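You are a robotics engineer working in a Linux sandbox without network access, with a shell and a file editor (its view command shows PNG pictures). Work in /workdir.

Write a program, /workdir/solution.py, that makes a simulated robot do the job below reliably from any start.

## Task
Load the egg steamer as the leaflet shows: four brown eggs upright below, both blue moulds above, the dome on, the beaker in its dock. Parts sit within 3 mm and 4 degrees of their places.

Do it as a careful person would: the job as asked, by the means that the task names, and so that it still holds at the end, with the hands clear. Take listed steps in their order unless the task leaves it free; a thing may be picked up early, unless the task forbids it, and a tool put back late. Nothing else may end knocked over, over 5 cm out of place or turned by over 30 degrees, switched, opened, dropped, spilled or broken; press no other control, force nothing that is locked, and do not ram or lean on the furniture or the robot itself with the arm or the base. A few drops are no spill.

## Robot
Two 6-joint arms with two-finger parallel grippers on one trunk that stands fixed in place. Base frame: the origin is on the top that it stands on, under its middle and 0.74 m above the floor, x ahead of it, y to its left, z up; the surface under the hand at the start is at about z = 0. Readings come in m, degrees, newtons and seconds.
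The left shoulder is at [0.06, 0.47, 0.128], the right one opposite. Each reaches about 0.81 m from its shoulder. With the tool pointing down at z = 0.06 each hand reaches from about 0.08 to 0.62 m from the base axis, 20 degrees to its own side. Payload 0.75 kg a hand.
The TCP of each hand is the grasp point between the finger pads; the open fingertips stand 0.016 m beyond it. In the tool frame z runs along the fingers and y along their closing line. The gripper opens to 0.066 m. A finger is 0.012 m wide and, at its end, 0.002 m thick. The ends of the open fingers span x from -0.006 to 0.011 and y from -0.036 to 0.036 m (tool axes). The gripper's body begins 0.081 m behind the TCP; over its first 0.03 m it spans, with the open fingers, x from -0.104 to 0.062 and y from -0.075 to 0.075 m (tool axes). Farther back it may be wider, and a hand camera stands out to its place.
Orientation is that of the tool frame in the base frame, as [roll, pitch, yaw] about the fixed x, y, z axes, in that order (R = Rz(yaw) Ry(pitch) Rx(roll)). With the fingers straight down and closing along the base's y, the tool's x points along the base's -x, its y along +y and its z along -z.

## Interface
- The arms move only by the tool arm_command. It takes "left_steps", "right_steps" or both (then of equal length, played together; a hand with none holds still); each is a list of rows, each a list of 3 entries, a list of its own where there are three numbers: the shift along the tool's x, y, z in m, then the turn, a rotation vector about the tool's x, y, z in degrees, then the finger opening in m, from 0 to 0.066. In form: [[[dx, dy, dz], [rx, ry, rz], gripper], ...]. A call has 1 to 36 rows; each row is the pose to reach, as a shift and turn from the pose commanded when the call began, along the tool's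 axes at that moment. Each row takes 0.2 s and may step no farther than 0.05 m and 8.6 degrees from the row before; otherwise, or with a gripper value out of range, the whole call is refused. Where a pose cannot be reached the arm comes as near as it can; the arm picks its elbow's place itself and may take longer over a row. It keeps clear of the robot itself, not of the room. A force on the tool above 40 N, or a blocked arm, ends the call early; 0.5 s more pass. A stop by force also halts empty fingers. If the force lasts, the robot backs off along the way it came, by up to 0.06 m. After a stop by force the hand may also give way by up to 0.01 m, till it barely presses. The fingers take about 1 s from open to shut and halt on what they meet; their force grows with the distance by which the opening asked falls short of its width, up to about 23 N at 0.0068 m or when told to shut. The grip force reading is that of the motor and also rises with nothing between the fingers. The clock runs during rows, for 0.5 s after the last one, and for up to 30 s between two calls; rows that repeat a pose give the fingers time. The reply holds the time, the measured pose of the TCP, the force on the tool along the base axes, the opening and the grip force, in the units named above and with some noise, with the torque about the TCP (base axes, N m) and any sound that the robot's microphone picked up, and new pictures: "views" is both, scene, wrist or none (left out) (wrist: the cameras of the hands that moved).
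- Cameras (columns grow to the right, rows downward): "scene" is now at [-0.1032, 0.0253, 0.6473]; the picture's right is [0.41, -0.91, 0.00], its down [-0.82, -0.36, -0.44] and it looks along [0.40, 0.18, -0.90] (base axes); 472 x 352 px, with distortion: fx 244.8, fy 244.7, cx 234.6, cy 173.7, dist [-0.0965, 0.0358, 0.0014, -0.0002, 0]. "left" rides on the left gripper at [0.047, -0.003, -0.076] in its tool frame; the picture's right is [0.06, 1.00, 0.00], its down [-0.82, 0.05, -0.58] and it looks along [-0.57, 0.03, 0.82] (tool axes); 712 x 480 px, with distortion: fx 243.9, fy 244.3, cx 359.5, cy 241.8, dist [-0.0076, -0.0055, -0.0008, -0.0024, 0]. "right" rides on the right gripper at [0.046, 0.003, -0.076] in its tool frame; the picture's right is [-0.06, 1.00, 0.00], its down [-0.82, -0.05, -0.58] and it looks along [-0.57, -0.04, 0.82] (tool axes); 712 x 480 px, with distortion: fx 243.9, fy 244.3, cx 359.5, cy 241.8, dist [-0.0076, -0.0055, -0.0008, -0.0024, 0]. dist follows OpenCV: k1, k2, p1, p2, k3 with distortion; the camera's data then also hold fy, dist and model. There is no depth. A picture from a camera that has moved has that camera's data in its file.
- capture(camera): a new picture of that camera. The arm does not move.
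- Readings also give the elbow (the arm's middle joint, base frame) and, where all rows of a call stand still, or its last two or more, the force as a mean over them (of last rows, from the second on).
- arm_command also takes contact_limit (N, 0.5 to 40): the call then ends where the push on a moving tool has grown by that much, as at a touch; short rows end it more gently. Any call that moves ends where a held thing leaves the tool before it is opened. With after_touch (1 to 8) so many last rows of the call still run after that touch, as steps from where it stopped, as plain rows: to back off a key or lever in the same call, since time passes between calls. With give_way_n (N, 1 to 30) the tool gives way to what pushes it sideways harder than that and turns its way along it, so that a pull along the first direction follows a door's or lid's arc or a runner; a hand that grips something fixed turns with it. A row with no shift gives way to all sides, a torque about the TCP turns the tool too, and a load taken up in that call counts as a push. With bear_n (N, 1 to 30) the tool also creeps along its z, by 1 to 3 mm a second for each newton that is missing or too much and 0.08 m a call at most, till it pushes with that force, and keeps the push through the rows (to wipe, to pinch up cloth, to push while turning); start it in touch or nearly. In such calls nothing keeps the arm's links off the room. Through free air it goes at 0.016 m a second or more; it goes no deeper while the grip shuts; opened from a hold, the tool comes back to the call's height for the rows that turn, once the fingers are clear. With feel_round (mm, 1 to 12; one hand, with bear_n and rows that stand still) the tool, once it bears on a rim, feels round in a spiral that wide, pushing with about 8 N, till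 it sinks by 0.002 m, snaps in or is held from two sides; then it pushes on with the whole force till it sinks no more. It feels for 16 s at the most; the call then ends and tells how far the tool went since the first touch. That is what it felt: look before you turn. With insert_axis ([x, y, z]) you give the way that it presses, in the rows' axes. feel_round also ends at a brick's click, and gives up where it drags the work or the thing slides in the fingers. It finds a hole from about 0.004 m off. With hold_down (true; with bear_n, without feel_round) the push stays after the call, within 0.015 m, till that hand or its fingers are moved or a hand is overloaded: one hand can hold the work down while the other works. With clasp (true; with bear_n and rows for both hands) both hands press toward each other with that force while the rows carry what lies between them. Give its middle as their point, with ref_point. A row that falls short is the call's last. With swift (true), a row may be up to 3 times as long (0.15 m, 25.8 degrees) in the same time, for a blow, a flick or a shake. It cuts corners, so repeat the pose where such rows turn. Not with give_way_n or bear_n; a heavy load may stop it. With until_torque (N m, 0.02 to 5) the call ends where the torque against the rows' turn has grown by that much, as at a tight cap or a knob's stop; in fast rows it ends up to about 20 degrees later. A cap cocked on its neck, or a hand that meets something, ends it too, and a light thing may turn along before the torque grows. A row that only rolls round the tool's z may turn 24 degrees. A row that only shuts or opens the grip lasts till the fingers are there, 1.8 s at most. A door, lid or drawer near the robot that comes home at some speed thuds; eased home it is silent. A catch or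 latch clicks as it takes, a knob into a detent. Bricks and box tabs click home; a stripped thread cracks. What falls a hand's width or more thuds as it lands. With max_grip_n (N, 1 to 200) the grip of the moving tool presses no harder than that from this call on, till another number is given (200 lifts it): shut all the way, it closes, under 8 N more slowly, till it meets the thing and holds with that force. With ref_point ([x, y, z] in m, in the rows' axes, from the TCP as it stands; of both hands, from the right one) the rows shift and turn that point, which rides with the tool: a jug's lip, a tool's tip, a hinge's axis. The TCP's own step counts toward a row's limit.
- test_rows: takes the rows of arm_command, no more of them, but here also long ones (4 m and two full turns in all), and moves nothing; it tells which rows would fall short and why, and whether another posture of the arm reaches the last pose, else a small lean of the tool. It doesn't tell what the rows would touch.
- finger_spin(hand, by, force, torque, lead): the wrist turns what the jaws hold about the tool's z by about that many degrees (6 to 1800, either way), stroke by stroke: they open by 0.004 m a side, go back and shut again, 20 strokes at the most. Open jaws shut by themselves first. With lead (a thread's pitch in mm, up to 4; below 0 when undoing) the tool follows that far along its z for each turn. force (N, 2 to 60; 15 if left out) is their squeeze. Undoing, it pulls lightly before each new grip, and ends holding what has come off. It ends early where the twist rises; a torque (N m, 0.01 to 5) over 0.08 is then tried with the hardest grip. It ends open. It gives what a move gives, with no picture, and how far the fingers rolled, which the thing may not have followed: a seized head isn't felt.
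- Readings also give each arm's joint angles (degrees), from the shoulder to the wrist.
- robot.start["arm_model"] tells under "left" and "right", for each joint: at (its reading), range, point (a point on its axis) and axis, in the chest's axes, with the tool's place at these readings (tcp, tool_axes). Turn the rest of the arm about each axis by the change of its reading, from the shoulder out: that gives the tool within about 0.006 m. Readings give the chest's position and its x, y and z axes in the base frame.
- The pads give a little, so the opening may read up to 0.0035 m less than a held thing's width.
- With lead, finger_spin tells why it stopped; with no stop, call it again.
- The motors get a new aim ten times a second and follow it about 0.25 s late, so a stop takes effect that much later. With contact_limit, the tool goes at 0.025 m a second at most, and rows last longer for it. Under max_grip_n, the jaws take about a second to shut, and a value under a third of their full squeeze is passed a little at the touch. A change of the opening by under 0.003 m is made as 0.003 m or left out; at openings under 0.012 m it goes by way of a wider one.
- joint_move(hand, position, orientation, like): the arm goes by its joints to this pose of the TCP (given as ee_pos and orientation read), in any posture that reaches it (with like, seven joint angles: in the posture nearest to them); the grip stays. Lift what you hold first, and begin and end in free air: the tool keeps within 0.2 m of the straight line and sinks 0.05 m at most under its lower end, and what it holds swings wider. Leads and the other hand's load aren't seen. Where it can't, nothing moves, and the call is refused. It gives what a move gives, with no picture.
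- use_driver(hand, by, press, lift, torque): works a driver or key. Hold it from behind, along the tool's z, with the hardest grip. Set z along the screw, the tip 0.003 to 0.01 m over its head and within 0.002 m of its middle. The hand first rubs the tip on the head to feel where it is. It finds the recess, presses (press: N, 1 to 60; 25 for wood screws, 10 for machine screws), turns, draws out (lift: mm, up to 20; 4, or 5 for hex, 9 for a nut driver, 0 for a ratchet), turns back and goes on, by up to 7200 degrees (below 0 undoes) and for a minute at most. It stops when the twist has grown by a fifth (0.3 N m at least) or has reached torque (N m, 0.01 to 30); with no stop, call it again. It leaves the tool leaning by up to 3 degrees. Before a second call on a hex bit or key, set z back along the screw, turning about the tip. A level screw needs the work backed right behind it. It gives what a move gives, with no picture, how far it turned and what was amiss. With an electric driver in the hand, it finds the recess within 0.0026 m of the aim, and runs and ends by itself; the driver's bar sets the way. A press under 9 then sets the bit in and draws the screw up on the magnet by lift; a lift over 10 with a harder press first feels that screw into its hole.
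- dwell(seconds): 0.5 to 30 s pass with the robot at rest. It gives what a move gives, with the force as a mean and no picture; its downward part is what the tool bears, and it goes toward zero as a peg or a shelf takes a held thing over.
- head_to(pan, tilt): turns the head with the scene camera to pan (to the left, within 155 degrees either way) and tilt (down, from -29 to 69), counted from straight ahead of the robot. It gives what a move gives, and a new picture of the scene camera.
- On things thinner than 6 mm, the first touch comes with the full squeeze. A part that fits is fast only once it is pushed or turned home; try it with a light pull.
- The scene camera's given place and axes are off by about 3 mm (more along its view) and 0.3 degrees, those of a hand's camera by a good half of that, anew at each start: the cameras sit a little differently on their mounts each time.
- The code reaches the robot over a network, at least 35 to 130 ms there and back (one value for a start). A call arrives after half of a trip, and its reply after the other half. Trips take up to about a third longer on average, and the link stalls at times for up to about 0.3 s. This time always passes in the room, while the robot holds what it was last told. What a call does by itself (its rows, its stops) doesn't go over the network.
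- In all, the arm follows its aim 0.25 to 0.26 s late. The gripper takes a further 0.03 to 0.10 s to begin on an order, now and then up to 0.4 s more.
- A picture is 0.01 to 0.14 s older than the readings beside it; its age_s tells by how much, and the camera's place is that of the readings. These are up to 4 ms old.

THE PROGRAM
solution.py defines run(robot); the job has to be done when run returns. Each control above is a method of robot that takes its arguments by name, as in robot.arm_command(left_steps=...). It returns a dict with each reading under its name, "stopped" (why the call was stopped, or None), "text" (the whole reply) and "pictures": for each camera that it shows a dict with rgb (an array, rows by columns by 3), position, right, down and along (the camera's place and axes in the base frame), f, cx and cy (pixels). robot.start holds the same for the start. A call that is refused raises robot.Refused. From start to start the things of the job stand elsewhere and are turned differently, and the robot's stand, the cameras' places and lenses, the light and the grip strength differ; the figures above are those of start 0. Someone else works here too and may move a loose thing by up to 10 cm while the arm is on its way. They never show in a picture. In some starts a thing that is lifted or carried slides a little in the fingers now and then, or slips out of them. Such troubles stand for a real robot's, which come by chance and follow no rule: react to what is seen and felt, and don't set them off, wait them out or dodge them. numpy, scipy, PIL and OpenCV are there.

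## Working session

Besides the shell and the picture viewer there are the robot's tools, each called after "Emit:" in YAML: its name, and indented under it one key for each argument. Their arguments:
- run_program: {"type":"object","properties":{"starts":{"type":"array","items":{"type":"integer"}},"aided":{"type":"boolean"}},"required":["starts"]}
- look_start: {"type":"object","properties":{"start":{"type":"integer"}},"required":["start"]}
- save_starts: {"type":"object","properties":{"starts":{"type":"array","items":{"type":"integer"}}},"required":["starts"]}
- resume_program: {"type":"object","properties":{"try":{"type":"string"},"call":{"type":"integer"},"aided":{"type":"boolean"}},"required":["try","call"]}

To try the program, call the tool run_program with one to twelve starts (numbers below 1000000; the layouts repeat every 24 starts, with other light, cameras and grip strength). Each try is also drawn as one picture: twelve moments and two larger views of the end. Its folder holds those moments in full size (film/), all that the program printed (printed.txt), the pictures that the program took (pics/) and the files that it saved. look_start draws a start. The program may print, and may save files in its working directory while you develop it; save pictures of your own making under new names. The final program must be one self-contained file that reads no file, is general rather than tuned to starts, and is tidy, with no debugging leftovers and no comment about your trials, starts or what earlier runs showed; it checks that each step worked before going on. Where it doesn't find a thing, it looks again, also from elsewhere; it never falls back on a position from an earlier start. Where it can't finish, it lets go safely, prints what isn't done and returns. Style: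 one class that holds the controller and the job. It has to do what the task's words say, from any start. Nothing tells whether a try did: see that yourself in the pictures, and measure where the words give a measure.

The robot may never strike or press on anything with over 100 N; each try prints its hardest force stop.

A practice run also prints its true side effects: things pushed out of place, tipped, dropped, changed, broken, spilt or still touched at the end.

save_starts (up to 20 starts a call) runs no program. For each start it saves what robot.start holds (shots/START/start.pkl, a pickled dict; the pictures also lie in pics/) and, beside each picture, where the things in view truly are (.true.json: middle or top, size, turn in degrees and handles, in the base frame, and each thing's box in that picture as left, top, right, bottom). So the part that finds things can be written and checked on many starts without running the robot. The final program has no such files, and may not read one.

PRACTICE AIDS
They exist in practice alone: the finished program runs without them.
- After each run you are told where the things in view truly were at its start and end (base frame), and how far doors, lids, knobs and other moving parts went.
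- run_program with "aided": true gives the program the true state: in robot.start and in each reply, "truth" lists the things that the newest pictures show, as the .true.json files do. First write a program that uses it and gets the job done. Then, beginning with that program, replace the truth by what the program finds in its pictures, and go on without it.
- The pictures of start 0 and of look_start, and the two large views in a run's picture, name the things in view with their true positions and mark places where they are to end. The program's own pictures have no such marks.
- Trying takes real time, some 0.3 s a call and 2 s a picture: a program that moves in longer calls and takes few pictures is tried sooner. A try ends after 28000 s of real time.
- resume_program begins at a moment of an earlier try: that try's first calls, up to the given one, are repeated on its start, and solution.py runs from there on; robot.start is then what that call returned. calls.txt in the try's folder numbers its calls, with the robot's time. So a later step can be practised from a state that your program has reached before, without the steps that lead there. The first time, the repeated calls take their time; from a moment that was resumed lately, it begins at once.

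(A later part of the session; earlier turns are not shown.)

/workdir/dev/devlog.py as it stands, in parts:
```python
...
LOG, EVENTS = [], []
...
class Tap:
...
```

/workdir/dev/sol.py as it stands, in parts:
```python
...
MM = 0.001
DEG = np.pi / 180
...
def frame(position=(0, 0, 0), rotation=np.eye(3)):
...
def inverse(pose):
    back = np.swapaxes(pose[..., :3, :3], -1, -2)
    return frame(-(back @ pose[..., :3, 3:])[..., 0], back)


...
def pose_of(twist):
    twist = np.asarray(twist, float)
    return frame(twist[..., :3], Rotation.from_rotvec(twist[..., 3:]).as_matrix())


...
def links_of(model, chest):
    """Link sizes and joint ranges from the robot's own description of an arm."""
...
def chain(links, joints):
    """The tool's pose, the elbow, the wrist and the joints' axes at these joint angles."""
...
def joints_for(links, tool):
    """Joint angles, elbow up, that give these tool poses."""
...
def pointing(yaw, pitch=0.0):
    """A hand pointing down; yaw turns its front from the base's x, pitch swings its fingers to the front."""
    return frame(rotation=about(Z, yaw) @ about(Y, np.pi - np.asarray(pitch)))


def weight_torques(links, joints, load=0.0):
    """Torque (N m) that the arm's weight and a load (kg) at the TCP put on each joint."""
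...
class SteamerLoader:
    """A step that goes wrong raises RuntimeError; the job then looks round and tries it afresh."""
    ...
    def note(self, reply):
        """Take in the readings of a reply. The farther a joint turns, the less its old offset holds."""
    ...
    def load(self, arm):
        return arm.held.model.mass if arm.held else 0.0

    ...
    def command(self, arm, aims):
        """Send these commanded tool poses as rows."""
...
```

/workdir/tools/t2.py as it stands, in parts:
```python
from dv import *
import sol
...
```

```bash
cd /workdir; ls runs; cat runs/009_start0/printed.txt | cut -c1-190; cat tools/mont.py
```

```text
002_start1
004_start0
005_start0
006_start1
007_start0
007_start5
008_start0
008_start5
009_start0
[1 t1]   move r [ 395.6 -471.3  270. ] miss [0.2 0.  6.1] [-0.1 -1.   0. ] F [-5.4, 0.5, -3.9]
[2 t3]   move r [ 250.  -469.9  270. ] miss [-0.4  1.4  1.3] [ 0.1 -1.2  0.3] F [3.5, 0.6, 2.0]
[3 t4]   move l [385.2 438.8 270. ] miss [ 1.2 -0.2  2.5] [-0.1 -0.6  0. ] F [-1.4, 0.6, -2.5]
[4 t6]   move l [250.  470.1 270. ] miss [ 0.1 -0.2  1.1] [-0.1 -1.  -0.3] F [3.2, -0.9, 2.0]
[5 t6] search leaflet True [530.9 264.    0. ] -1 [0.48, 0.11, 0.1]
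[5 t6] search base True [373.4 268.    0. ] -93 [0.58, 0.46, 0.3]
[5 t6] search holder True [269.8  46.1  -0. ] 0 [0.62, 0.06, 0.06]
[5 t6] search rack True [512.1 582.3  -0. ] 15 [0.53, 0.18, 0.1]
[5 t6] search dome True [270.6 609.6  -0. ] 86 [0.63, 0.32, 0.18]
[5 t6] search tier True [417.9  48.5   0. ] 94 [0.52, 0.51, 0.29]
[5 t6] search pan True [269.9 436.1  -0. ] 90 [0.78, 0.46, 0.22]
[5 t6] search egg True [158.  -88.5  -0. ] 0 [0.92, 0.92, 0.92]
[5 t6] search egg True [100.6  21.6  -0. ] 0 [0.92, 0.92, 0.51]
[5 t6] search egg True [111.5  99.6  -0. ] 0 [0.92, 0.51, 0.08]
[5 t6] search egg True [306.   11.8   0. ] 0 [0.51, 0.08, 0.0]
[5 t6] search mould True [243.3 165.6  -0. ] 0 [0.79, 0.77]
[5 t6] search mould True [170.8 287.8  -0. ] 0 [0.77]
[5 t6] search beaker True [133.7 206.1  -0. ] 0 [0.34, 0.34, 0.03]
[6 t17]   move l [373.4 218.  130. ] miss [ 1.3 -2.1  4.9] [ 0.1 -1.  -0.2] F [0.4, 0.7, 2.1]
[7 t17]    see l base True n412 m0.80 s2 [ 6.4 -6.6 -3.8  0.1 -1.3  0.9]
[7 t17]    see l tier True n60 m0.91 s1 [ 0.7 -2.8 -0.8 -0.2 -0.   0.2]
[8 t21]   move l [319.5 268.7 130. ] miss [ 0.9 -0.5  2.2] [ 0.1 -0.6 -0. ] F [4.0, -3.9, 0.1]
[9 t21]    see l base True n434 m0.79 s1 [ 1.4 -0.7  0.9  0.  -0.   0.2]
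[10 t26]   move l [367.6 318.8 130. ] miss [ 1.4 -0.3  2.5] [ 0.1 -0.6  0. ] F [5.1, -2.3, 1.7]
[11 t26]    see l base True n446 m0.70 s1 [ 0.3 -0.7 -0.  -0.1 -0.2 -0.1]
[11 t26] TAKE left pan [269.9 436.1   0. ] joints [  7.4 -11.9 146.1  -0.   45.8   7.2] lean 0
[12 t30]   move l [269.7 497.2  55. ] miss [0.3 0.8 0.3] [-0.1 -0.3  0.1] F [-0.4, 0.4, 2.5]
[13 t30]    see l rack True n33 m0.97 s2 [-6.2  3.8 -1.2  0.   0.   0.3]
[13 t30]    see l pan True n118 m0.75 s1 [ 1.3  4.8 -0.   0.   0.1 -0. ]
[14 t31]   move l [265.6 498.5  60. ] miss [-0.3 -0.4 -0.3] [-0.2 -0.1 -0.2] F [3.8, -0.1, -2.1]
[15 t31]    see l rack True n35 m0.94 s1 [-1.2 -0.2  0.6 -0.  -0.1 -0. ]
[15 t31]    see l pan True n125 m0.68 s3 [-0.1  0.   0.6  0.2  0.2 -0.1]
[16 t32]   move l [265.3 498.4  25. ] miss [ 0.4 -0.4  0.4] [-0.1 -0.5 -0.2] F [0.0, -0.2, 3.0]
[17 t34]   fingers (0, 200) gap 0.0024 23.1
[18 t36]   move l [265.2 497.9  54.7] miss [ 0.7 -1.1  1.7] [ 0.1 -0.2  0.2] F [1.4, 0.4, -4.5]
[19 t36]    see l base None n14 m0.70 s2 [-0.1 -2.1 -0.8 -0.1  0.2  0.1]
[19 t36]    see l pan* True n102 m0.80 s6 [-0.6  0.2 -2.3 -0.1  2.1 -0. ]
[19 t36] PUT left pan
[20 t39]   move l [370.3 228.5 108.8] miss [1.1 1.5 2.7] [ 0.2 -0.3  0.1] F [-3.9, 2.4, -0.5]
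[21 t39]    see l base True n174 m0.72 s1 [ 0.7  0.8  1.1  0.  -0.2 -0.1]
[21 t39]    see l tier True n70 m0.80 s4 [-0.5 -0.5 -1.   0.1  0.2 -0. ]
[21 t39]    see l pan* True n103 m0.75 s1 [ 0.   0.  -0.4 -0.1  0.2 -0.1]
[22 t41]   move l [370.4 328.1  99.1] miss [-1.7  1.   1.9] [ 0.2 -0.  -0.2] F [4.6, -2.7, -1.1]
[23 t41]    see l base True n53 m0.62 s3 [-0.4  0.1  0.4  0.2 -0.3  0.2]
[23 t41]    see l tier True n27 m0.89 s8 [-0.6  0.8 -1.7 -0.  -0.1  0.2]
[23 t41]    see l pan* True n103 m0.83 s1 [-0.2 -0.5 -0.2  0.2 -0.1 -0. ]
[24 t42]   move l [369.3 328.6  82.1] miss [ 1.2 -0.   2.1] [-0.  -0.2  0.1] F [0.7, -0.2, 0.9]
[25 t43]   move l [369.3 328.6  82.1] miss [1.  0.1 1. ] [ 0.1 -0.1  0.1] F [0.8, -0.9, 2.0]
[26 t44]   move l [369.3 328.6  82.1] miss [0.9 0.1 0.8] [ 0.1 -0.1  0.1] F [0.4, 0.3, 1.1]
[27 t45]   move l [369.3 328.6  82.1] miss [-0.2  0.2 -1. ] [-0.1 -0.1  0.2] F [2.7, -1.6, 0.3]
[28 t47]   move l [369.3 328.6  70.6] miss [ 0.8 -0.7  0.4] [-0.1 -0.2  0.1] F [0.7, 0.6, 3.1]
[29 t47]    see l base True n76 m0.58 s6 n76 m0.58 s4 [ 0.4 -0.1  0.1  0.4 -0.3 -0.1]
[29 t47]    see l pan* True n100 m0.79 s0 [-0.  -0.1  0.   0.  -0.1 -0. ]
before release [-0.7 -1.4 14.  -0.1  0.   0.2]
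[30 t48]   fingers (0.0125,) gap 0.0124 0.2
[31 t50]   move l [370.3 328.  110.9] miss [ 0.5 -0.1  1. ] [0.  0.2 0.2] F [1.1, -1.3, -3.2]
[32 t51]   move l [370.9 278.9 111.9] miss [1.6 0.  3.1] [ 0.  -0.2  0.1] F [-3.7, 3.0, -1.1]
[33 t51]    see l base True n290 m0.79 s0 [ 0.1 -0.2 -0.1 -0.1 -0.1 -0. ]
[33 t51]    see l pan True n214 m0.74 s1 [ 1.2 -0.   0.9  0.1 -0.1  0.2]
after release [ 0.9 -1.1 -0.8 -0.1 -0.2  0. ]
[33 t51] TAKE left rack [506.7 582.3  -0. ] joints [ 14.1  26.4  87.7  -0.   65.9 -31.3] lean 0
[34 t55]   move l [506.7 582.3  78. ] miss [-0.1 -3.3  3.2] [-0.7 -0.2 -0. ] F [0.2, -0.3, 2.1]
[35 t55]    see l rack True n142 m0.94 s6 [-2.2  1.5  1.4 -0.  -0.  -0.1]
[36 t56]   move l [504.  582.7  83. ] miss [ 0.9 -2.9  0.7] [-0.4 -0.2 -0. ] F [7.4, 1.4, -1.1]
[37 t56]    see l rack True n142 m0.92 s2 [ 0.2 -0.2  0.6 -0.  -0.  -0. ]
[38 t58]   move l [504.2 582.7  48. ] miss [ 1.5 -1.6  1.8] [-0.2 -0.6 -0.1] F [0.2, 0.2, 2.3]
[39 t59]   move l [504.2 582.7  48. ] miss [-1.  -1.7 -0.4] [-0.4  0.4 -0.1] F [-5.4, -1.0, -0.6]
[40 t60]   move l [504.2 582.7  48. ] miss [-0.1 -0.5 -0.4] [-0.2  0.1  0. ] F [2.8, 0.4, -1.3]
[41 t61]   fingers (0, 200) gap 0.0149 22.6
[42 t63]   move l [503.8 582.7  77.8] miss [ 0.4  0.3 -0.3] [-0.  -0.1 -0. ] F [0.2, 0.4, -3.7]
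[43 t63]    see l rack* True n104 m0.62 s0 [-0.2 -0.1  0.5 -0.1  0.1 -0.1]
[43 t63] PUT left rack
[44 t69]   move l [266.8 217.2 138.3] miss [ 0.7  1.4 -3. ] [ 0.9 -0.7  0. ] F [-2.9, 4.0, -1.5]
[45 t69]    see l base True n153 m0.67 s2 [ 0.5 -0.5 -0.8 -0.2  0.2 -0.1]
[45 t69]    see l rack* True n105 m0.67 s1 [-0.1 -0.1  0.1  0.3  0.   0. ]
[45 t69]    see l tier True n98 m0.82 s1 [ 0.2  0.1  0.4 -0.1  0.3 -0.1]
[46 t70]   move l [366.9 267.1 128.2] miss [ 0.2  0.8 -0.6] [ 0.1 -0.2 -0.1] F [-4.3, 1.7, -0.6]
[47 t70]    see l base True n30 m0.88 s2 [ 0.3  0.3 -0.1  0.1 -0.1 -0.2]
[47 t70]    see l rack* True n106 m0.53 s0 n106 m0.53 s0 [-0.  -0.1 -0.3  0.1  0.  -0.1]
[47 t70]    see l tier True n53 m0.80 s2 [-0.2  0.1 -1.   0.1 -0.1  0. ]
[48 t72]   move l [367.1 267.1 111.5] miss [ 0.8  0.5 -0.3] [ 0.1 -0.2 -0.1] F [0.2, -0.8, 1.3]
[49 t73]   move l [367.1 267.1 111.5] miss [ 0.8  0.8 -0.5] [ 0.2 -0.1  0.5] F [1.6, -0.3, 0.7]
[50 t74]   move l [367.1 267.1 111.5] miss [-0.5  0.5 -0.5] [0.1 0.2 0.2] F [5.3, -3.4, -0.1]
[51 t75]   move l [367.1 267.1 111.5] miss [ 0.3 -0.1 -0. ] [-0.  -0.  -0.3] F [2.3, -1.1, -2.6]
[52 t76]   move l [367.1 267.1  97. ] miss [-1.6 -0.2  8. ] [ 0.  -0.1 -0.5] F [-8.1, 5.6, 21.0]
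[53 t76]    see l base True n90 m0.68 s1 [ 0.3 -0.2  0.1 -0.1 -0.1 -0. ]
[53 t76]    see l rack* False n106 m0.39 s19 n106 m0.40 s1 [ 0.1  3.1  0.9  4.6 -1.1  0.4]
[53 t76]    see l tier True n65 m0.80 s4 [-0.3  0.2 -1.1  0.1 -0.   0.2]
Traceback (most recent call last):
  File "solution.py", line 1364, in run
    job.run()
    ~~~~~~~^^
  File "solution.py", line 1271, in run
    self.work_on(task)
    ~~~~~~~~~~~~^^^^^^
  File "solution.py", line 1264, in work_on
    self.put(arm, task)
    ~~~~~~~~^^^^^^^^^^^
  File "solution.py", line 1357, in put
    return super().put(arm, *a, **k)
           ~~~~~~~~~~~^^^^^^^^^^^^^^
  File "solution.py", line 1229, in put
    self.check_hold(arm, host)
    ~~~~~~~~~~~~~~~^^^^^^^^^^^
  File "solution.py", line 1204, in check_hold
    raise RuntimeError(f"the {thing.kind} isn't in the fingers as it was")
RuntimeError: the rack isn't in the fingers as it was

left errors [0.04, 0.05, 0.02, 0.74, 0.97, 0.14] [0.0, 0.01, -0.08, -0.07, -0.01, 0.0] [-0.6  0.7 -1.4  0.   0.   0. ] [[0.13, 0.55, 0.21, -0.25, 0.08, 0.19], [-0.04, 0.51, 0.15, 0.23, -0.07
right errors [0.0, 0.0, 0.0, 0.0, 0.0, 0.0] [0.0, 0.0, 0.0, 0.0, 0.0, 0.0] [0. 0. 0. 0. 0. 0.] [[0.0, 0.18, 0.18, 0.0, 0.18, 0.0], [-0.1, 0.14, -0.08, -0.03, -0.04, 0.0]]
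cpu 10.27292435 calls 54 pictures 17
import sys,cv2,numpy as np
def montage(ims,cols,scale=1.0):
    ims=[cv2.resize(i,None,fx=scale,fy=scale,interpolation=cv2.INTER_CUBIC if scale>1 else cv2.INTER_AREA) for i in ims]
    h=max(i.shape[0] for i in ims); w=max(i.shape[1] for i in ims)
    rows=(len(ims)+cols-1)//cols
    out=np.zeros((rows*h,cols*w,3),np.uint8)
    for k,i in enumerate(ims):
        out[k//cols*h:k//cols*h+i.shape[0],k%cols*w:k%cols*w+i.shape[1]]=i
    return out
if __name__=='__main__':
    out,cols,scale=sys.argv[1],int(sys.argv[2]),float(sys.argv[3])
    cv2.imwrite(out,montage([cv2.imread(f) for f in sys.argv[4:]],cols,scale))
```

View /workdir/runs/009_start0/film.png

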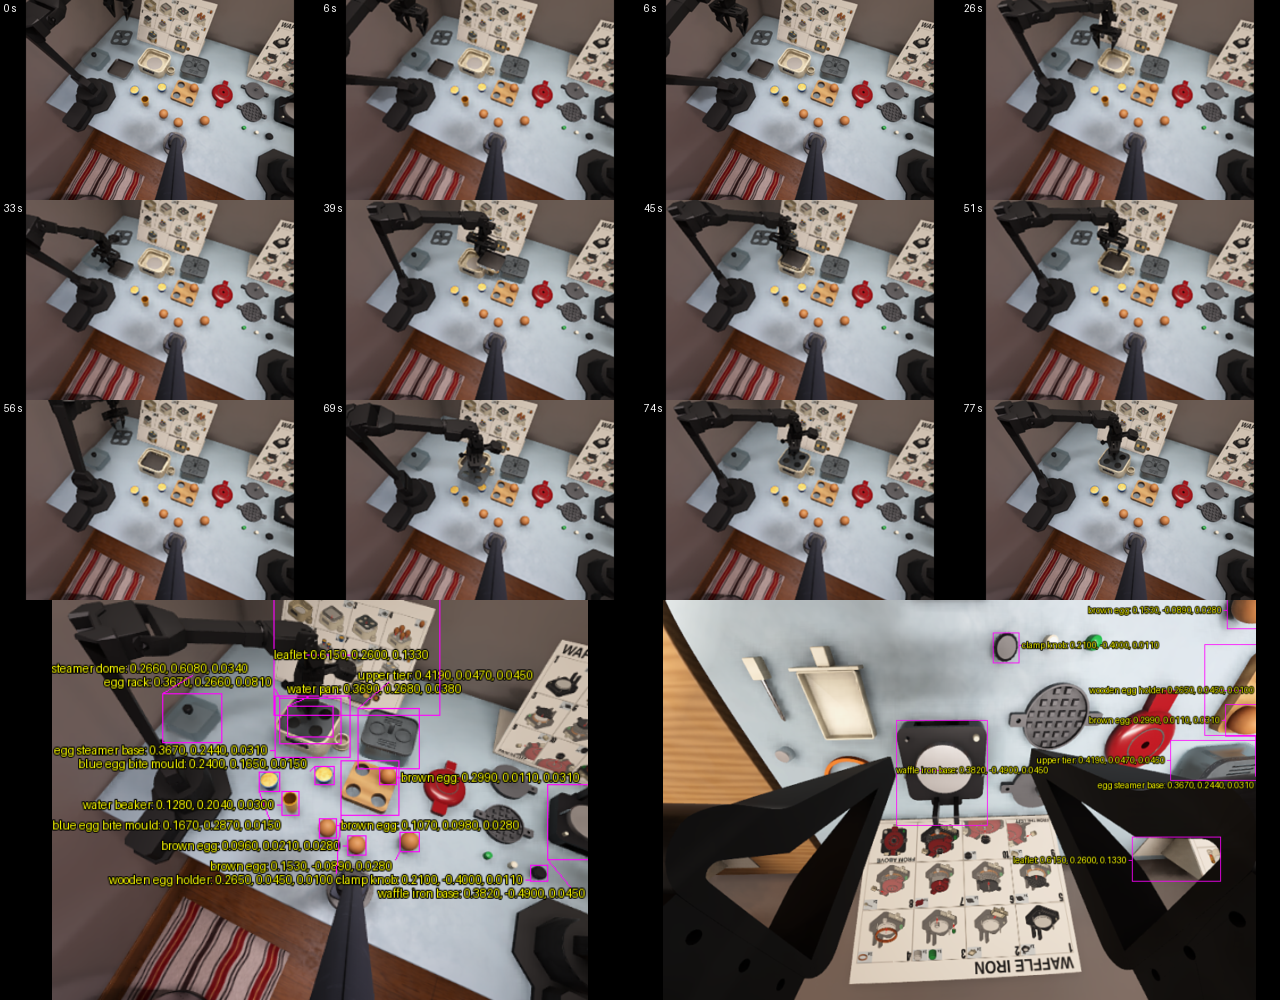

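```bash
cd /workdir; cat > tools/s1.py <<'E'
from dv import *
def rp(r,a): return frame(r[a+'_ee_pos'],Rotation.from_euler('xyz',r[a+'_orientation'],degrees=True).as_matrix())
def jac(L,q):
    c=chain(L,q);piv=[L.shoulder,L.shoulder,c.elbow,c.wrist,c.wrist,c.wrist];p=c.tool[:3,3]
    return np.array([np.r_[np.cross(a,p-o),a] for a,o in zip(c.axes,piv)]).T
def moves(LOG,a='left'):
    st=LOG[0][2];L=links_of(st['arm_model'][a],np.array(st['chest position']));aim=rp(st,a);out=[];q0=joints_for(L,aim)
    for i,(n,kw,r) in enumerate(LOG):
        if n=='arm_command' and a+'_steps' in kw:
            rows=np.array([np.r_[s[0],np.array(s[1])*DEG] for s in kw[a+'_steps']]);A=aim@pose_of(rows);qa0=joints_for(L,aim);aim=A[-1]
            q=joints_for(L,rp(r,a));tau=jac(L,q).T@np.r_[r[a+'_force'],r[a+'_torque']]
            out.append(Record(i=i,q0=q0,qa0=qa0,q=q,qa=joints_for(L,A),tau=tau,g=weight_torques(L,q),L=L,r=r,kw=kw));q0=q
    return out
if __name__=='__main__':
    LOG,EV=pickle.load(open('/workdir/runs/009_start0/log.pkl','rb'))
    print(LOG[24][2]['text'])
    M=moves(LOG)
    for m in M: print(m.i,len(m.qa),'dq',(m.q-m.q0)/DEG,'lag',(m.qa[-1]-m.q)/DEG,'tau',m.tau)
    for j in range(6):
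        y=np.array([(m.qa[-1]-m.q)[j]/DEG for m in M]);A=np.array([[m.tau[j],m.g[j],1] for m in M]);c=np.linalg.lstsq(A,y,rcond=None)[0];print(j,c,np.std(y-A@c),np.std(y))
E
cd tools; sed -i 's/^from dv import \*/from dv import *\nimport __main__,sol;sys.modules["solution"]=sol/' s1.py; python s1.py
```

```text
t: 42.2
left_ee_pos: [0.3708, 0.3252, 0.0833]
left_orientation: [179.2, 0.8, 178.7]
left_force: [0.7, -0.2, 0.9]
left_torque: [0.11, 0.13, 0.03]
left_finger_gap: 0.0024
left_finger_force: 23.5
left_joint angles: [25.6, 3.4, 0.0, 114.7, -1.2, 61.6, 24.8]
left_elbow: [0.129, 0.437, 0.4239]
right_ee_pos: [0.2478, -0.4682, 0.2701]
right_orientation: [179.9, 0.9, -179.7]
right_force: [-0.2, 0.1, 0.5]
right_torque: [-0.02, 0.0, 0.03]
right_finger_gap: 0.0659
right_finger_force: 0.0
right_joint angles: [0.4, -32.3, 0.0, 111.5, 0.1, 100.0, 0.1]
right_elbow: [-0.0501, -0.471, 0.4131]
left joints allow a turn about the tool's z of: [200.0, -150.0]
chest position: [-0.0001, 0.0001, 0.128]
chest axes: [[1.0, 0.0, 0.0], [0.0, 1.0, 0.0], [0.0, 0.0, 1.0]]
head pan, tilt: [24.0, 63.8]
3 2 dq [ 0.01 -0.03 -1.26 -0.04  0.68  0.  ] lag [-0.01 -0.   -0.42  0.04  0.34  0.  ] tau [ 0.15  0.46  0.82  0.08  0.14 -0.  ]
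4 7 dq [  5.61 -26.55  23.33  -0.19   2.01   5.88] lag [ 0.13 -0.05 -0.11 -0.07  0.82 -0.13] tau [-0.15 -0.06 -1.19 -0.12 -0.79 -0.02]
6 17 dq [-39.31  42.21 -16.28   0.82 -25.65  -6.78] lag [ 0.27  0.05  0.58 -0.62 -0.32  0.56] tau [ 0.36 -0.72 -0.44  0.11  0.15 -0.04]
8 16 dq [-7.31 -9.75 15.3  13.11  0.64 67.94] lag [ 0.04 -0.98  0.37 -0.21 -0.29  0.44] tau [-0.11  0.11 -1.55  0.02 -0.95 -0.03]
10 23 dq [ 24.23   7.51  -9.98 -21.55   8.96 -89.5 ] lag [ 0.28 -1.    0.5  -0.5  -0.15  0.04] tau [ 0.04 -0.4  -1.85 -0.06 -0.84  0.  ]
12 12 dq [ 29.92 -25.19  43.6    6.66 -31.56  35.55] lag [-0.2   0.37  0.25  0.19 -0.02 -0.26] tau [ 0.09 -0.35 -0.32  0.09  0.22  0.01]
14 2 dq [ 0.31 -1.64  0.64 -0.05  1.42  0.32] lag [-0.05 -0.45  0.19  0.33  0.53 -0.59] tau [-0.1   0.04 -1.01 -0.09 -0.87 -0.02]
16 5 dq [-0.11  5.52  3.51  0.04 -9.46 -0.1 ] lag [-0.11  0.57  0.07  0.32  0.19 -0.54] tau [-0.05 -0.5  -0.53  0.01  0.11  0.01]
17 3 dq [ 0.05  0.24 -0.05 -0.09  0.12  0.01] lag [-0.16  0.33  0.12  0.41  0.08 -0.55] tau [ 0.15 -0.66 -0.35  0.06  0.2  -0.04]
18 5 dq [-0.41 -5.38 -3.07  0.12  8.25 -0.71] lag [ 0.29 -0.22 -0.44  0.1   0.19  0.31] tau [ 0.06  0.63  0.37  0.06 -0.47 -0.01]
20 14 dq [-46.02  28.8  -45.05   1.98  17.52 -44.58] lag [-0.23  0.23 -0.45 -0.14  0.06 -0.06] tau [-0.2   0.19  1.42 -0.12  0.81 -0.01]
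22 5 dq [12.85 -8.75 13.56  0.3  -5.02 12.95] lag [ 0.13 -0.52 -0.   -0.11 -0.38 -0.01] tau [-0.16  0.42 -1.24 -0.08 -0.87 -0.01]
24 3 dq [ 0.13  1.64  1.54 -0.03 -3.53 -0.33] lag [ 0.04  0.27  0.43 -0.37 -0.38 -0.07] tau [ 0.07 -0.18 -0.32  0.05  0.02 -0.03]
25 2 dq [-0.03  0.14  0.06  0.06 -0.06 -0.06] lag [ 0.    0.16  0.46 -0.45 -0.38  0.14] tau [-0.14 -0.58 -0.75 -0.07 -0.06 -0.02]
26 2 dq [ 0.01 -0.    0.05  0.   -0.04  0.01] lag [-0.01 -0.03  0.48 -0.5  -0.38  0.16] tau [ 0.09 -0.39 -0.37  0.11 -0.05  0.06]
27 2 dq [ 0.04 -0.07  0.45 -0.2  -0.47  0.03] lag [-0.07 -0.12  0.08 -0.34  0.06  0.17] tau [-0.1  -0.19 -1.09  0.05 -0.56  0.  ]
28 5 dq [-0.09  1.13  0.74  0.07 -1.96 -0.16] lag [-0.09  0.18  0.36 -0.07 -0.06  0.27] tau [ 0.29 -0.93 -0.78  0.15  0.08  0.  ]
30 3 dq [-0.08  0.    0.07  0.26 -0.08  0.08] lag [-0.01  0.18  0.29 -0.33  0.02  0.19] tau [ 0.   -0.56 -0.04 -0.06  0.2  -0.02]
31 6 dq [ 0.05 -3.3  -4.53 -0.19  8.01  0.19] lag [-0.06 -0.92 -0.17 -0.33 -0.15  0.22] tau [-0.26  0.96  0.29 -0.1  -0.42  0.02]
32 3 dq [-6.84  4.14 -5.92  0.07  1.83 -6.93] lag [-0.2   0.24 -0.   -0.54 -0.16 -0.  ] tau [ 0.22  0.33  1.63  0.03  0.81 -0.  ]
34 15 dq [ 46.59  18.4  -20.17  -2.77   1.23   0.36] lag [ 0.15  0.4   0.26  0.3  -0.54 -0.26] tau [-0.12 -0.81 -0.47 -0.13  0.14 -0.04]
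36 2 dq [ 0.11 -0.59  0.2   0.26  0.19  0.02] lag [ 0.26 -1.16  0.24  0.5   0.2  -0.02] tau [-0.13  0.08 -2.01 -0.11 -1.59 -0.05]
38 5 dq [ 0.08  2.34  3.08  0.08 -5.81  0.16] lag [ 0.23  0.37  0.21  0.54 -0.01 -0.12] tau [ 0.1  -0.91 -0.55 -0.02  0.11 -0.03]
39 2 dq [ 0.06  0.32 -0.08  0.01  0.71  0.14] lag [ 0.19  0.12  0.03  0.65 -0.26 -0.36] tau [0.14 0.61 1.84 0.08 0.99 0.01]
40 2 dq [ 0.03 -0.01  0.01  0.23 -0.35 -0.26] lag [ 0.17 -0.57  0.17  0.53 -0.28 -0.17] tau [-0.13  0.5  -0.43 -0.09 -0.43 -0.  ]
41 3 dq [-0.03 -0.03  0.02  0.25  0.03 -0.03] lag [ 0.2  -0.54  0.15  0.28 -0.31 -0.14] tau [ 0.2  -0.09  0.13 -0.03  0.05 -0.06]
42 5 dq [ 0.05 -2.11 -2.64 -0.07  4.69  0.12] lag [ 0.12 -1.35 -0.36  0.34  0.11 -0.25] tau [ 0.17  1.52  0.8   0.09 -0.22 -0.01]
44 23 dq [-65.43 -27.25  26.28   1.24   0.95  41.34] lag [ 0.25  0.21 -0.73 -0.76  0.35  0.9 ] tau [ 0.12  0.49  1.93  0.01  1.02 -0.03]
46 6 dq [17.71  7.8  -7.91 -1.19 -0.11 18.31] lag [ 0.12  0.38 -0.73 -0.41  0.03  0.22] tau [-0.37  0.38  1.67 -0.15  1.06  0.01]
48 3 dq [ 0.    1.28  1.73  0.04 -2.92  0.02] lag [ 0.07  0.26  0.24 -0.52 -0.06 -0.02] tau [-0.22 -0.35 -0.42 -0.11  0.01  0.01]
49 2 dq [ 0.01  0.03 -0.01  0.06  0.05 -0.61] lag [ 0.01 -0.27  0.25 -0.65  0.16  0.37] tau [ 0.26 -0.35 -0.73  0.08 -0.37 -0.02]
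50 2 dq [-0.   -0.07  0.1  -0.29  0.12  0.41] lag [-0.06 -0.92  0.16 -0.44  0.07  0.39] tau [ 0.04  0.   -1.85  0.04 -1.18  0.01]
51 2 dq [-0.    0.01 -0.11 -0.02 -0.11  0.5 ] lag [-0.07 -0.94 -0.26 -0.38 -0.02 -0.07] tau [ 0.16  1.07  0.1   0.02 -0.35 -0.02]
52 6 dq [-0.22  0.16  1.11  0.09 -1.32 -0.14] lag [ 0.15  1.16  0.73 -0.32 -1.43 -0.24] tau [-0.04 -7.25 -2.5   0.07  2.15  0.08]
0 [0.02 0.   0.05] 0.14712832646067286 0.14716892743100732
1 [-0.24 -0.06  0.22] 0.4514628686992082 0.5709815216051768
2 [-0.22 -0.11  0.48] 0.24466148703114393 0.3520606793362254
3 [-0.34  1.23 -0.1 ] 0.3943456749371541 0.3987044003877058
4 [-0.25  2.36 -0.09] 0.3213058800583372 0.367899016254963
5 [-0.58  0.    0.01] 0.3155093562096836 0.31590193590076865
```

```bash
cd /workdir/tools; cat > s2.py <<'E'
from s1 import *
from scipy.optimize import least_squares
LOG,EV=pickle.load(open('/workdir/runs/009_start0/log.pkl','rb'))
M=moves(LOG)[:-1];L=M[0].L;a0=rp(LOG[0][2],'left')
side=[];s=np.zeros(6)
for m in M:
    qa=np.vstack([m.qa0,m.qa]);d=m.q-m.q0
    side.append(np.where(abs(d)>.6*DEG,np.sign(d),0))
side=np.array(side);A=chain(L,np.array([m.qa[-1] for m in M])).tool;Q=np.array([m.q for m in M]);G=np.array([m.g for m in M])
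def lagf(x): return (joints_for(L,a0@pose_of(x[:6]*np.repeat([MM,DEG],3))@inverse(a0)@A)-Q)/DEG
def res(x): return ((lagf(x)-side*x[6:12]+G*x[12:18])*(side!=0)).ravel()
r=least_squares(lambda x:np.r_[res(x),x[12:]*.05],np.zeros(18),loss='soft_l1',f_scale=.1);print(r.x.reshape(3,6));R=res(r.x).reshape(-1,6);print(np.sqrt((R**2).sum(0)/(side!=0).sum(0)))
for m,l,s,e in zip(M,lagf(r.x),side,R): print(m.i,len(m.qa),'dq',np.round((m.q-m.q0)/DEG,1),'lag',l+m.g*r.x[12:],'F',m.r['left_force'])
E
python s2.py; grep -n "joint_move" ../runs/008_start0/calls.txt | head -3;  grep -n "joint_move" ../dev/*.py | head -5
```

```text
[[ 0.12 -0.2  -5.19  0.12 -0.98 -0.05]
 [ 0.09  0.48  0.22 -0.03  0.12 -0.06]
 [-0.    0.1   0.1   2.47 -1.54  0.  ]]
[0.18 0.43 0.35 0.16 0.22 0.26]
3 2 dq [ 0.  -0.  -1.3 -0.   0.7  0. ] lag [-0.03  0.   -0.32  0.02  0.3  -0.07] F [-1.4, 0.6, -2.5]
4 7 dq [  5.6 -26.5  23.3  -0.2   2.    5.9] lag [ 0.16 -0.44  0.22 -0.18  0.55 -0.17] F [3.2, -0.9, 2.0]
6 17 dq [-39.3  42.2 -16.3   0.8 -25.7  -6.8] lag [ 0.17  0.4   0.55 -0.09 -0.26  0.27] F [0.4, 0.7, 2.1]
8 16 dq [-7.3 -9.8 15.3 13.1  0.6 67.9] lag [-0.09 -0.73  0.43 -0.03 -0.07  0.06] F [4.0, -3.9, 0.1]
10 23 dq [ 24.2   7.5 -10.  -21.6   9.  -89.5] lag [ 0.21 -0.79  0.44  0.01  0.16 -0.15] F [5.1, -2.3, 1.7]
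12 12 dq [ 29.9 -25.2  43.6   6.7 -31.6  35.6] lag [-0.29  0.24  0.32 -0.09 -0.22 -0.21] F [-0.4, 0.4, 2.5]
14 2 dq [ 0.3 -1.6  0.6 -0.   1.4  0.3] lag [-0.14 -0.59  0.27  0.05  0.31 -0.55] F [3.8, -0.1, -2.1]
16 5 dq [-0.1  5.5  3.5  0.  -9.5 -0.1] lag [-0.25  0.44  0.07 -0.01  0.02 -0.48] F [0.0, -0.2, 3.0]
17 3 dq [ 0.1  0.2 -0.  -0.1  0.1  0. ] lag [-0.3   0.2   0.11  0.08 -0.09 -0.49] F [-1.2, 0.4, 3.7]
18 5 dq [-0.4 -5.4 -3.1  0.1  8.2 -0.7] lag [ 0.2  -0.37 -0.36 -0.18 -0.03  0.35] F [1.4, 0.4, -4.5]
20 14 dq [-46.   28.8 -45.1   2.   17.5 -44.6] lag [-0.3   0.57 -0.49  0.39  0.15 -0.36] F [-3.9, 2.4, -0.5]
22 5 dq [12.9 -8.7 13.6  0.3 -5.  13. ] lag [ 0.06 -0.39 -0.02  0.21 -0.37 -0.27] F [4.6, -2.7, -1.1]
24 3 dq [ 0.1  1.6  1.5 -0.  -3.5 -0.3] lag [-0.01  0.41  0.39 -0.04 -0.35 -0.33] F [0.7, -0.2, 0.9]
25 2 dq [-0.   0.1  0.1  0.1 -0.1 -0.1] lag [-0.04  0.3   0.42 -0.12 -0.35 -0.12] F [0.8, -0.9, 2.0]
26 2 dq [ 0. -0.  0.  0. -0.  0.] lag [-0.05  0.11  0.44 -0.17 -0.35 -0.1 ] F [0.4, 0.3, 1.1]
27 2 dq [ 0.  -0.1  0.5 -0.2 -0.5  0. ] lag [-0.11  0.02  0.04 -0.    0.08 -0.09] F [2.7, -1.6, 0.3]
28 5 dq [-0.1  1.1  0.7  0.1 -2.  -0.2] lag [-0.13  0.32  0.31  0.28 -0.02 -0.  ] F [0.7, 0.6, 3.1]
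30 3 dq [-0.1  0.   0.1  0.3 -0.1  0.1] lag [-0.04  0.32  0.24  0.01  0.06 -0.08] F [-1.2, 0.5, 1.7]
31 6 dq [ 0.  -3.3 -4.5 -0.2  8.   0.2] lag [-0.14 -0.78 -0.17 -0.01 -0.15 -0.03] F [1.1, -1.3, -3.2]
32 3 dq [-6.8  4.1 -5.9  0.1  1.8 -6.9] lag [-0.28  0.47 -0.02 -0.11 -0.12 -0.29] F [-3.7, 3.0, -1.1]
34 15 dq [ 46.6  18.4 -20.2  -2.8   1.2   0.4] lag [ 0.15  0.79  0.16 -0.02 -0.39 -0.19] F [0.2, -0.3, 2.1]
36 2 dq [ 0.1 -0.6  0.2  0.3  0.2  0. ] lag [ 0.27 -0.77  0.16  0.16  0.33  0.06] F [7.4, 1.4, -1.1]
38 5 dq [ 0.1  2.3  3.1  0.1 -5.8  0.2] lag [ 0.2   0.76  0.1   0.19  0.13 -0.02] F [0.2, 0.2, 2.3]
39 2 dq [ 0.1  0.3 -0.1  0.   0.7  0.1] lag [ 0.16  0.52 -0.08  0.29 -0.1  -0.27] F [-5.4, -1.0, -0.6]
40 2 dq [ 0.  -0.   0.   0.2 -0.3 -0.3] lag [ 0.15 -0.18  0.06  0.16 -0.13 -0.08] F [2.8, 0.4, -1.3]
41 3 dq [-0.  -0.   0.   0.2  0.  -0. ] lag [ 0.18 -0.15  0.04 -0.09 -0.16 -0.05] F [-0.9, 0.1, 0.1]
42 5 dq [ 0.  -2.1 -2.6 -0.1  4.7  0.1] lag [ 0.13 -0.95 -0.44 -0.02  0.25 -0.17] F [0.2, 0.4, -3.7]
44 23 dq [-65.4 -27.2  26.3   1.2   1.   41.3] lag [ 0.08  0.46 -0.62 -0.04  0.29  0.46] F [-2.9, 4.0, -1.5]
46 6 dq [17.7  7.8 -7.9 -1.2 -0.1 18.3] lag [ 0.02  0.61 -0.73  0.09  0.04 -0.07] F [-4.3, 1.7, -0.6]
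48 3 dq [ 0.   1.3  1.7  0.  -2.9  0. ] lag [-0.    0.49  0.22 -0.02 -0.04 -0.32] F [0.2, -0.8, 1.3]
49 2 dq [ 0.   0.  -0.   0.1  0.1 -0.6] lag [-0.07 -0.03  0.23 -0.15  0.18  0.07] F [1.6, -0.3, 0.7]
50 2 dq [-0.  -0.1  0.1 -0.3  0.1  0.4] lag [-0.15 -0.69  0.15  0.07  0.08  0.09] F [5.3, -3.4, -0.1]
51 2 dq [-0.   0.  -0.1 -0.  -0.1  0.5] lag [-0.15 -0.7  -0.27  0.14 -0.01 -0.37] F [2.3, -1.1, -2.6]
1:1 0.9 s joint_move
63:63 64.4 s joint_move
../dev/exlib.py:62:        r=s.r.joint_move(hand=h,position=[float(v) for v in p],orientation=[float(v) for v in Rot.from_matrix(R).as_euler('xyz',degrees=True)])
```

```bash
cd /workdir
cat dev/src/p*.py > dev/sol.py; cat dev/sol.py dev/devlog.py > solution.py; cat >> solution.py <<'E'

def run(robot):
    r=Tap(robot);job=SteamerLoader(r);arm=job.arms[0]
    def jm(P):
        job.note(r.joint_move(hand='left',position=P[:3,3].tolist(),orientation=Rotation.from_matrix(P[:3,:3]).as_euler('xyz',degrees=True).tolist()));arm.aim=P
    P=frame((0.37,0.33,0.22))@pointing(-0.3);jm(P)
    for step,n,rows in ((0.06,30,1),(0.3,24,1),(1.0,10,1),(-1.0,10,2),(-0.3,24,2),(-0.1,24,3)):
        for i in range(n):
            q=joints_for(arm.links,arm.aim)+step*DEG*np.array([1,-1,1,1,1,1])
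            job.command(arm,[chain(arm.links,q).tool]*rows)
    for i in range(8): job.command(arm,[arm.aim]*2)
    for i in range(4): r.dwell(seconds=1)
    for i in range(6): jm(P@frame((0,0,0.003*i)))
    pickle.dump((LOG, EVENTS), open('log.pkl', 'wb'))
E
```

```text
(no output)
```

Emit:
run_program:
  starts: [0]
  aided: true

```text
start 0: the program ran to its end; ended at 128 s after 141 calls; force stops 0; side effects: none; picture: runs/010_start0/film.png
truly, at the start (base frame, m): egg steamer base middle [0.367, 0.244, 0.031], turned -92.0 degrees; water pan middle [0.265, 0.435, 0.01], turned -90.0 degrees; egg rack middle [0.506, 0.58, 0.025], turned -165.0 degrees; brown egg middle [0.096, 0.021, 0.028], turned 125.0 degrees; brown egg middle [0.107, 0.098, 0.028], turned -41.0 degrees; brown egg middle [0.153, -0.089, 0.028], turned 26.0 degrees; brown egg middle [0.299, 0.011, 0.031], turned -90.0 degrees; upper tier middle [0.419, 0.047, 0.045], turned -86.0 degrees; blue egg bite mould middle [0.24, 0.165, 0.015], turned 22.0 degrees; blue egg bite mould middle [0.167, 0.287, 0.015], turned -49.0 degrees; steamer dome middle [0.266, 0.608, 0.034], turned 87.0 degrees; water beaker middle [0.128, 0.204, 0.03], turned 128.0 degrees; waffle iron base middle [0.382, -0.49, 0.045], turned -90.0 degrees; leaflet middle [0.619, -0.46, 0.133], turned -90.0 degrees; upper waffle plate middle [0.44, -0.305, 0.023], turned -90.0 degrees; lower waffle plate middle [0.305, -0.305, 0.006], turned -90.0 degrees
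truly, at the end (base frame, m): egg steamer base middle [0.367, 0.244, 0.031], turned -92.0 degrees; water pan middle [0.265, 0.435, 0.01], turned -90.0 degrees; egg rack middle [0.506, 0.58, 0.025], turned -165.0 degrees; brown egg middle [0.096, 0.021, 0.028], turned 125.0 degrees; brown egg middle [0.107, 0.098, 0.028], turned -41.0 degrees; brown egg middle [0.153, -0.089, 0.028], turned 26.0 degrees; brown egg middle [0.299, 0.011, 0.031], turned -90.0 degrees; upper tier middle [0.419, 0.047, 0.045], turned -86.0 degrees; blue egg bite mould middle [0.24, 0.165, 0.015], turned 22.0 degrees; blue egg bite mould middle [0.167, 0.287, 0.015], turned -49.0 degrees; steamer dome middle [0.266, 0.608, 0.034], turned 87.0 degrees; water beaker middle [0.128, 0.204, 0.03], turned 128.0 degrees; waffle iron base middle [0.382, -0.49, 0.045], turned -90.0 degrees; leaflet middle [0.619, -0.46, 0.133], turned -90.0 degrees; upper waffle plate middle [0.44, -0.305, 0.023], turned -90.0 degrees; leaflet middle [0.615, 0.26, 0.133], turned -92.0 degrees
```

```bash
cd /workdir/tools; cat > s3.py <<'E'
from s1 import *
LOG,EV=pickle.load(open('/workdir/runs/010_start0/log.pkl','rb'))
st=LOG[0][2];L=links_of(st['arm_model']['left'],np.array(st['chest position']));R=[]
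for i,(n,kw,r) in enumerate(LOG[1:],1):
    if n=='joint_move': aim=frame(kw['position'],Rotation.from_euler('xyz',kw['orientation'],degrees=True).as_matrix())
    elif n=='arm_command': s=kw['left_steps'][-1];aim=aim@pose_of(np.r_[s[0],np.array(s[1])*DEG])
    q=joints_for(L,rp(r,'left'));R.append(np.r_[(joints_for(L,aim)-q)/DEG,(jac(L,q).T@np.r_[r['left_force'],r['left_torque']])[:3],r['t']])
R=np.array(R)
for a,b in ((15,31),(35,55),(56,65),(67,75),(79,99),(103,123),(123,131),(131,135),(135,141)):
    print(a,b,'mean',R[a:b,:9].mean(0),'sd',R[a:b,:9].std(0),'dt',np.diff(R[a:b,9]).mean().round(2))
print(R[8:42,:9]);print(R[119:,:9])
E
python s3.py
```

```text
15 31 mean [ 0.31 -0.95 -0.58  0.05  0.45  0.32 -0.11  0.12 -1.11] sd [0.12 0.13 0.15 0.11 0.17 0.13 0.13 0.22 0.56] dt 0.75
35 55 mean [ 0.29 -0.86 -0.41  0.22  0.35  0.19 -0.16  0.04 -1.48] sd [0.1  0.14 0.14 0.11 0.15 0.16 0.15 0.16 0.18] dt 0.77
56 65 mean [ 0.27 -0.63 -0.31  0.29  0.28  0.23 -0.2   0.03 -1.25] sd [0.12 0.16 0.13 0.08 0.11 0.12 0.12 0.09 0.16] dt 0.75
67 75 mean [-0.02  0.08 -1.   -0.07 -0.12  0.04  0.09  0.12  1.1 ] sd [0.14 0.1  0.14 0.11 0.13 0.17 0.11 0.07 0.16] dt 0.94
79 99 mean [-0.03 -0.05 -0.99 -0.14 -0.1   0.13  0.08  0.21  1.24] sd [0.16 0.15 0.15 0.13 0.16 0.15 0.14 0.14 0.29] dt 0.95
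103 123 mean [-0.11 -0.19 -0.94 -0.18  0.05 -0.02  0.06  0.2   1.05] sd [0.11 0.09 0.14 0.11 0.22 0.28 0.14 0.2  0.59] dt 1.15
123 131 mean [-0.02 -0.2  -0.89 -0.14 -0.06  0.04 -0.01  0.21  1.06] sd [0.01 0.02 0.06 0.06 0.04 0.02 0.2  0.18 0.35] dt 0.94
131 135 mean [-0.01 -0.29 -0.72 -0.14 -0.04  0.06  0.06 -0.12  0.41] sd [0.01 0.02 0.02 0.   0.   0.01 0.08 0.19 0.21] dt 1.53
135 141 mean [ 0.1  -0.77  0.03  0.24 -0.32  0.17 -0.09 -0.11 -0.86] sd [0.04 0.08 0.14 0.01 0.16 0.04 0.2  0.17 0.23] dt 0.76
[[ 0.11 -0.84 -0.19 -0.06  0.14  0.12 -0.21 -0.12 -0.88]
 [ 0.07 -0.89 -0.15 -0.01  0.2  -0.03  0.17 -0.4  -1.56]
 [ 0.14 -0.94 -0.29  0.08  0.26  0.04  0.03 -0.12 -1.51]
 [ 0.08 -0.97 -0.38  0.14  0.34 -0.02  0.13 -0.12 -1.52]
 [ 0.15 -1.06 -0.31 -0.09  0.39  0.06 -0.26  0.07 -1.05]
 [ 0.25 -1.09 -0.4  -0.12  0.46  0.17  0.29 -0.11 -1.77]
 [ 0.29 -0.98 -0.47 -0.05  0.37  0.2   0.11  0.06 -1.81]
 [ 0.34 -1.01 -0.45  0.01  0.45  0.25  0.02  0.   -1.73]
 [ 0.37 -0.95 -0.51  0.06  0.51  0.18 -0.29 -0.15 -1.56]
 [ 0.34 -0.91 -0.55  0.12  0.57  0.16 -0.29 -0.03 -1.72]
 [ 0.37 -0.88 -0.62 -0.11  0.53  0.19  0.05  0.02 -1.6 ]
 [ 0.39 -0.86 -0.79 -0.03  0.54  0.21  0.04  0.01 -1.7 ]
 [ 0.4  -0.74 -0.81  0.03  0.51  0.22 -0.11 -0.12 -1.8 ]
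 [ 0.38 -0.78 -0.77  0.09  0.58  0.2   0.03  0.25 -0.98]
 [ 0.39 -0.81 -0.77 -0.13  0.53  0.41 -0.27 -0.01 -0.32]
 [ 0.46 -0.86 -0.71 -0.07  0.58  0.48 -0.2   0.16 -0.18]
 [ 0.46 -0.91 -0.66 -0.01  0.64  0.58 -0.12  0.38 -0.51]
 [ 0.33 -0.94 -0.63  0.04  0.7   0.55 -0.15 -0.14 -1.21]
 [ 0.2  -0.97 -0.58  0.15  0.25  0.41  0.1   0.45 -0.12]
 [ 0.06 -1.08 -0.43  0.21  0.17  0.26 -0.28  0.01 -0.85]
 [ 0.11 -1.11 -0.38  0.27  0.22  0.31 -0.    0.55 -1.06]
 [ 0.13 -1.15 -0.38  0.14  0.19  0.34 -0.17  0.08 -1.42]
 [ 0.24 -1.19 -0.34  0.1   0.24  0.45 -0.05  0.47 -1.05]
 [ 0.26 -1.04 -0.39  0.18  0.44  0.37  0.18  0.35 -1.47]
 [ 0.23 -0.84 -0.61  0.18  0.54  0.23 -0.19  0.28 -1.48]
 [ 0.22 -0.93 -0.58  0.22  0.1   0.19 -0.02  0.27 -0.16]
 [ 0.28 -1.14 -0.25  0.21  0.16  0.13 -0.07  0.23 -1.24]
 [ 0.17 -0.95 -0.41  0.27  0.45 -0.08 -0.16  0.39 -1.32]
 [ 0.29 -1.05 -0.33  0.    0.43  0.31 -0.11  0.2  -1.48]
 [ 0.21 -0.75 -0.59  0.29  0.6   0.43 -0.05 -0.06 -1.6 ]
 [ 0.22 -0.99 -0.41  0.3   0.27  0.28  0.11 -0.03 -1.1 ]
 [ 0.26 -1.   -0.13  0.26  0.32  0.1  -0.33  0.08 -1.46]
 [ 0.27 -0.95 -0.34  0.16  0.18  0.06 -0.25  0.09 -1.43]
 [ 0.23 -0.84 -0.41  0.22  0.47  0.   -0.33 -0.01 -1.44]]
[[-0.23 -0.14 -1.09 -0.21  0.23 -0.14 -0.17  0.24  1.38]
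 [-0.3  -0.07 -1.15 -0.11  0.15 -0.22  0.13  0.43  1.29]
 [-0.24 -0.16 -1.   -0.21 -0.01 -0.16  0.18  0.35  1.52]
 [ 0.   -0.17 -1.04 -0.31 -0.05  0.08  0.18  0.25  1.53]
 [ 0.   -0.21 -0.97 -0.31 -0.08  0.08 -0.17  0.13  1.37]
 [-0.04 -0.21 -0.92 -0.11 -0.11  0.02  0.19  0.27  1.63]
 [-0.03 -0.17 -0.95 -0.12 -0.02  0.04  0.08  0.44  1.29]
 [-0.03 -0.18 -0.91 -0.12 -0.04  0.03 -0.47  0.33  1.15]
 [-0.03 -0.21 -0.87 -0.12 -0.07  0.04  0.04 -0.03  0.82]
 [-0.03 -0.22 -0.83 -0.12 -0.09  0.03 -0.02  0.24  0.98]
 [-0.02 -0.23 -0.8  -0.12 -0.11  0.05  0.1   0.36  0.59]
 [-0.02 -0.18 -0.86 -0.14 -0.    0.05  0.16 -0.09  0.63]
 [-0.01 -0.26 -0.74 -0.14 -0.03  0.05  0.07  0.12  0.63]
 [ 0.   -0.27 -0.73 -0.14 -0.04  0.07  0.09  0.01  0.51]
 [-0.01 -0.29 -0.71 -0.14 -0.04  0.06 -0.05 -0.23  0.42]
 [ 0.   -0.31 -0.68 -0.14 -0.04  0.07  0.15 -0.37  0.07]
 [ 0.18 -0.87 -0.12  0.23  0.01  0.26  0.04 -0.02 -0.51]
 [ 0.09 -0.82  0.11  0.24 -0.37  0.17  0.03 -0.19 -1.06]
 [ 0.09 -0.84  0.07  0.25 -0.41  0.16  0.14 -0.14 -1.17]
 [ 0.09 -0.72 -0.2   0.25 -0.26  0.16 -0.47  0.19 -0.99]
 [ 0.09 -0.68  0.16  0.23 -0.46  0.16 -0.11 -0.13 -0.75]
 [ 0.05 -0.71  0.15  0.23 -0.42  0.12 -0.17 -0.36 -0.68]]
```

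```bash
cd /workdir/tools; cat >> s3.py <<'E'
print('fwd/back corr',[np.round(np.corrcoef(R[35:54,j],R[94:75:-1,j])[0,1],2) for j in range(6)])
for a,b in ((15,31),(35,55),(79,99),(103,123)): print([np.round(np.corrcoef(R[a:b-1,j],R[a+1:b,j])[0,1],2).item() for j in range(6)])
print(np.corrcoef((np.vstack([R[35:55]-R[35:55].mean(0),R[79:99]-R[79:99].mean(0),R[56:65]-R[56:65].mean(0),R[67:75]-R[67:75].mean(0)]))[:,:9].T))
E
python s3.py | tail -14
```

```text
fwd/back corr [np.float64(0.15), np.float64(0.3), np.float64(0.01), np.float64(0.04), np.float64(-0.05), np.float64(0.07)]
[0.83, 0.91, 0.89, 0.54, 0.73, 0.77]
[-0.14, 0.33, 0.14, -0.26, -0.14, 0.29]
[0.16, 0.33, 0.24, -0.65, -0.24, 0.13]
[0.69, 0.6, 0.78, 0.36, 0.48, 0.86]
[[ 1.    0.07 -0.17 -0.56 -0.09  0.6   0.22  0.13  0.01]
 [ 0.07  1.   -0.83  0.1   0.52  0.15  0.34 -0.12 -0.04]
 [-0.17 -0.83  1.    0.01 -0.67 -0.29 -0.35  0.05  0.05]
 [-0.56  0.1   0.01  1.    0.06 -0.41 -0.32 -0.26 -0.07]
 [-0.09  0.52 -0.67  0.06  1.    0.12  0.09 -0.1  -0.36]
 [ 0.6   0.15 -0.29 -0.41  0.12  1.    0.49 -0.03 -0.07]
 [ 0.22  0.34 -0.35 -0.32  0.09  0.49  1.    0.19  0.24]
 [ 0.13 -0.12  0.05 -0.26 -0.1  -0.03  0.19  1.    0.53]
 [ 0.01 -0.04  0.05 -0.07 -0.36 -0.07  0.24  0.53  1.  ]]
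```

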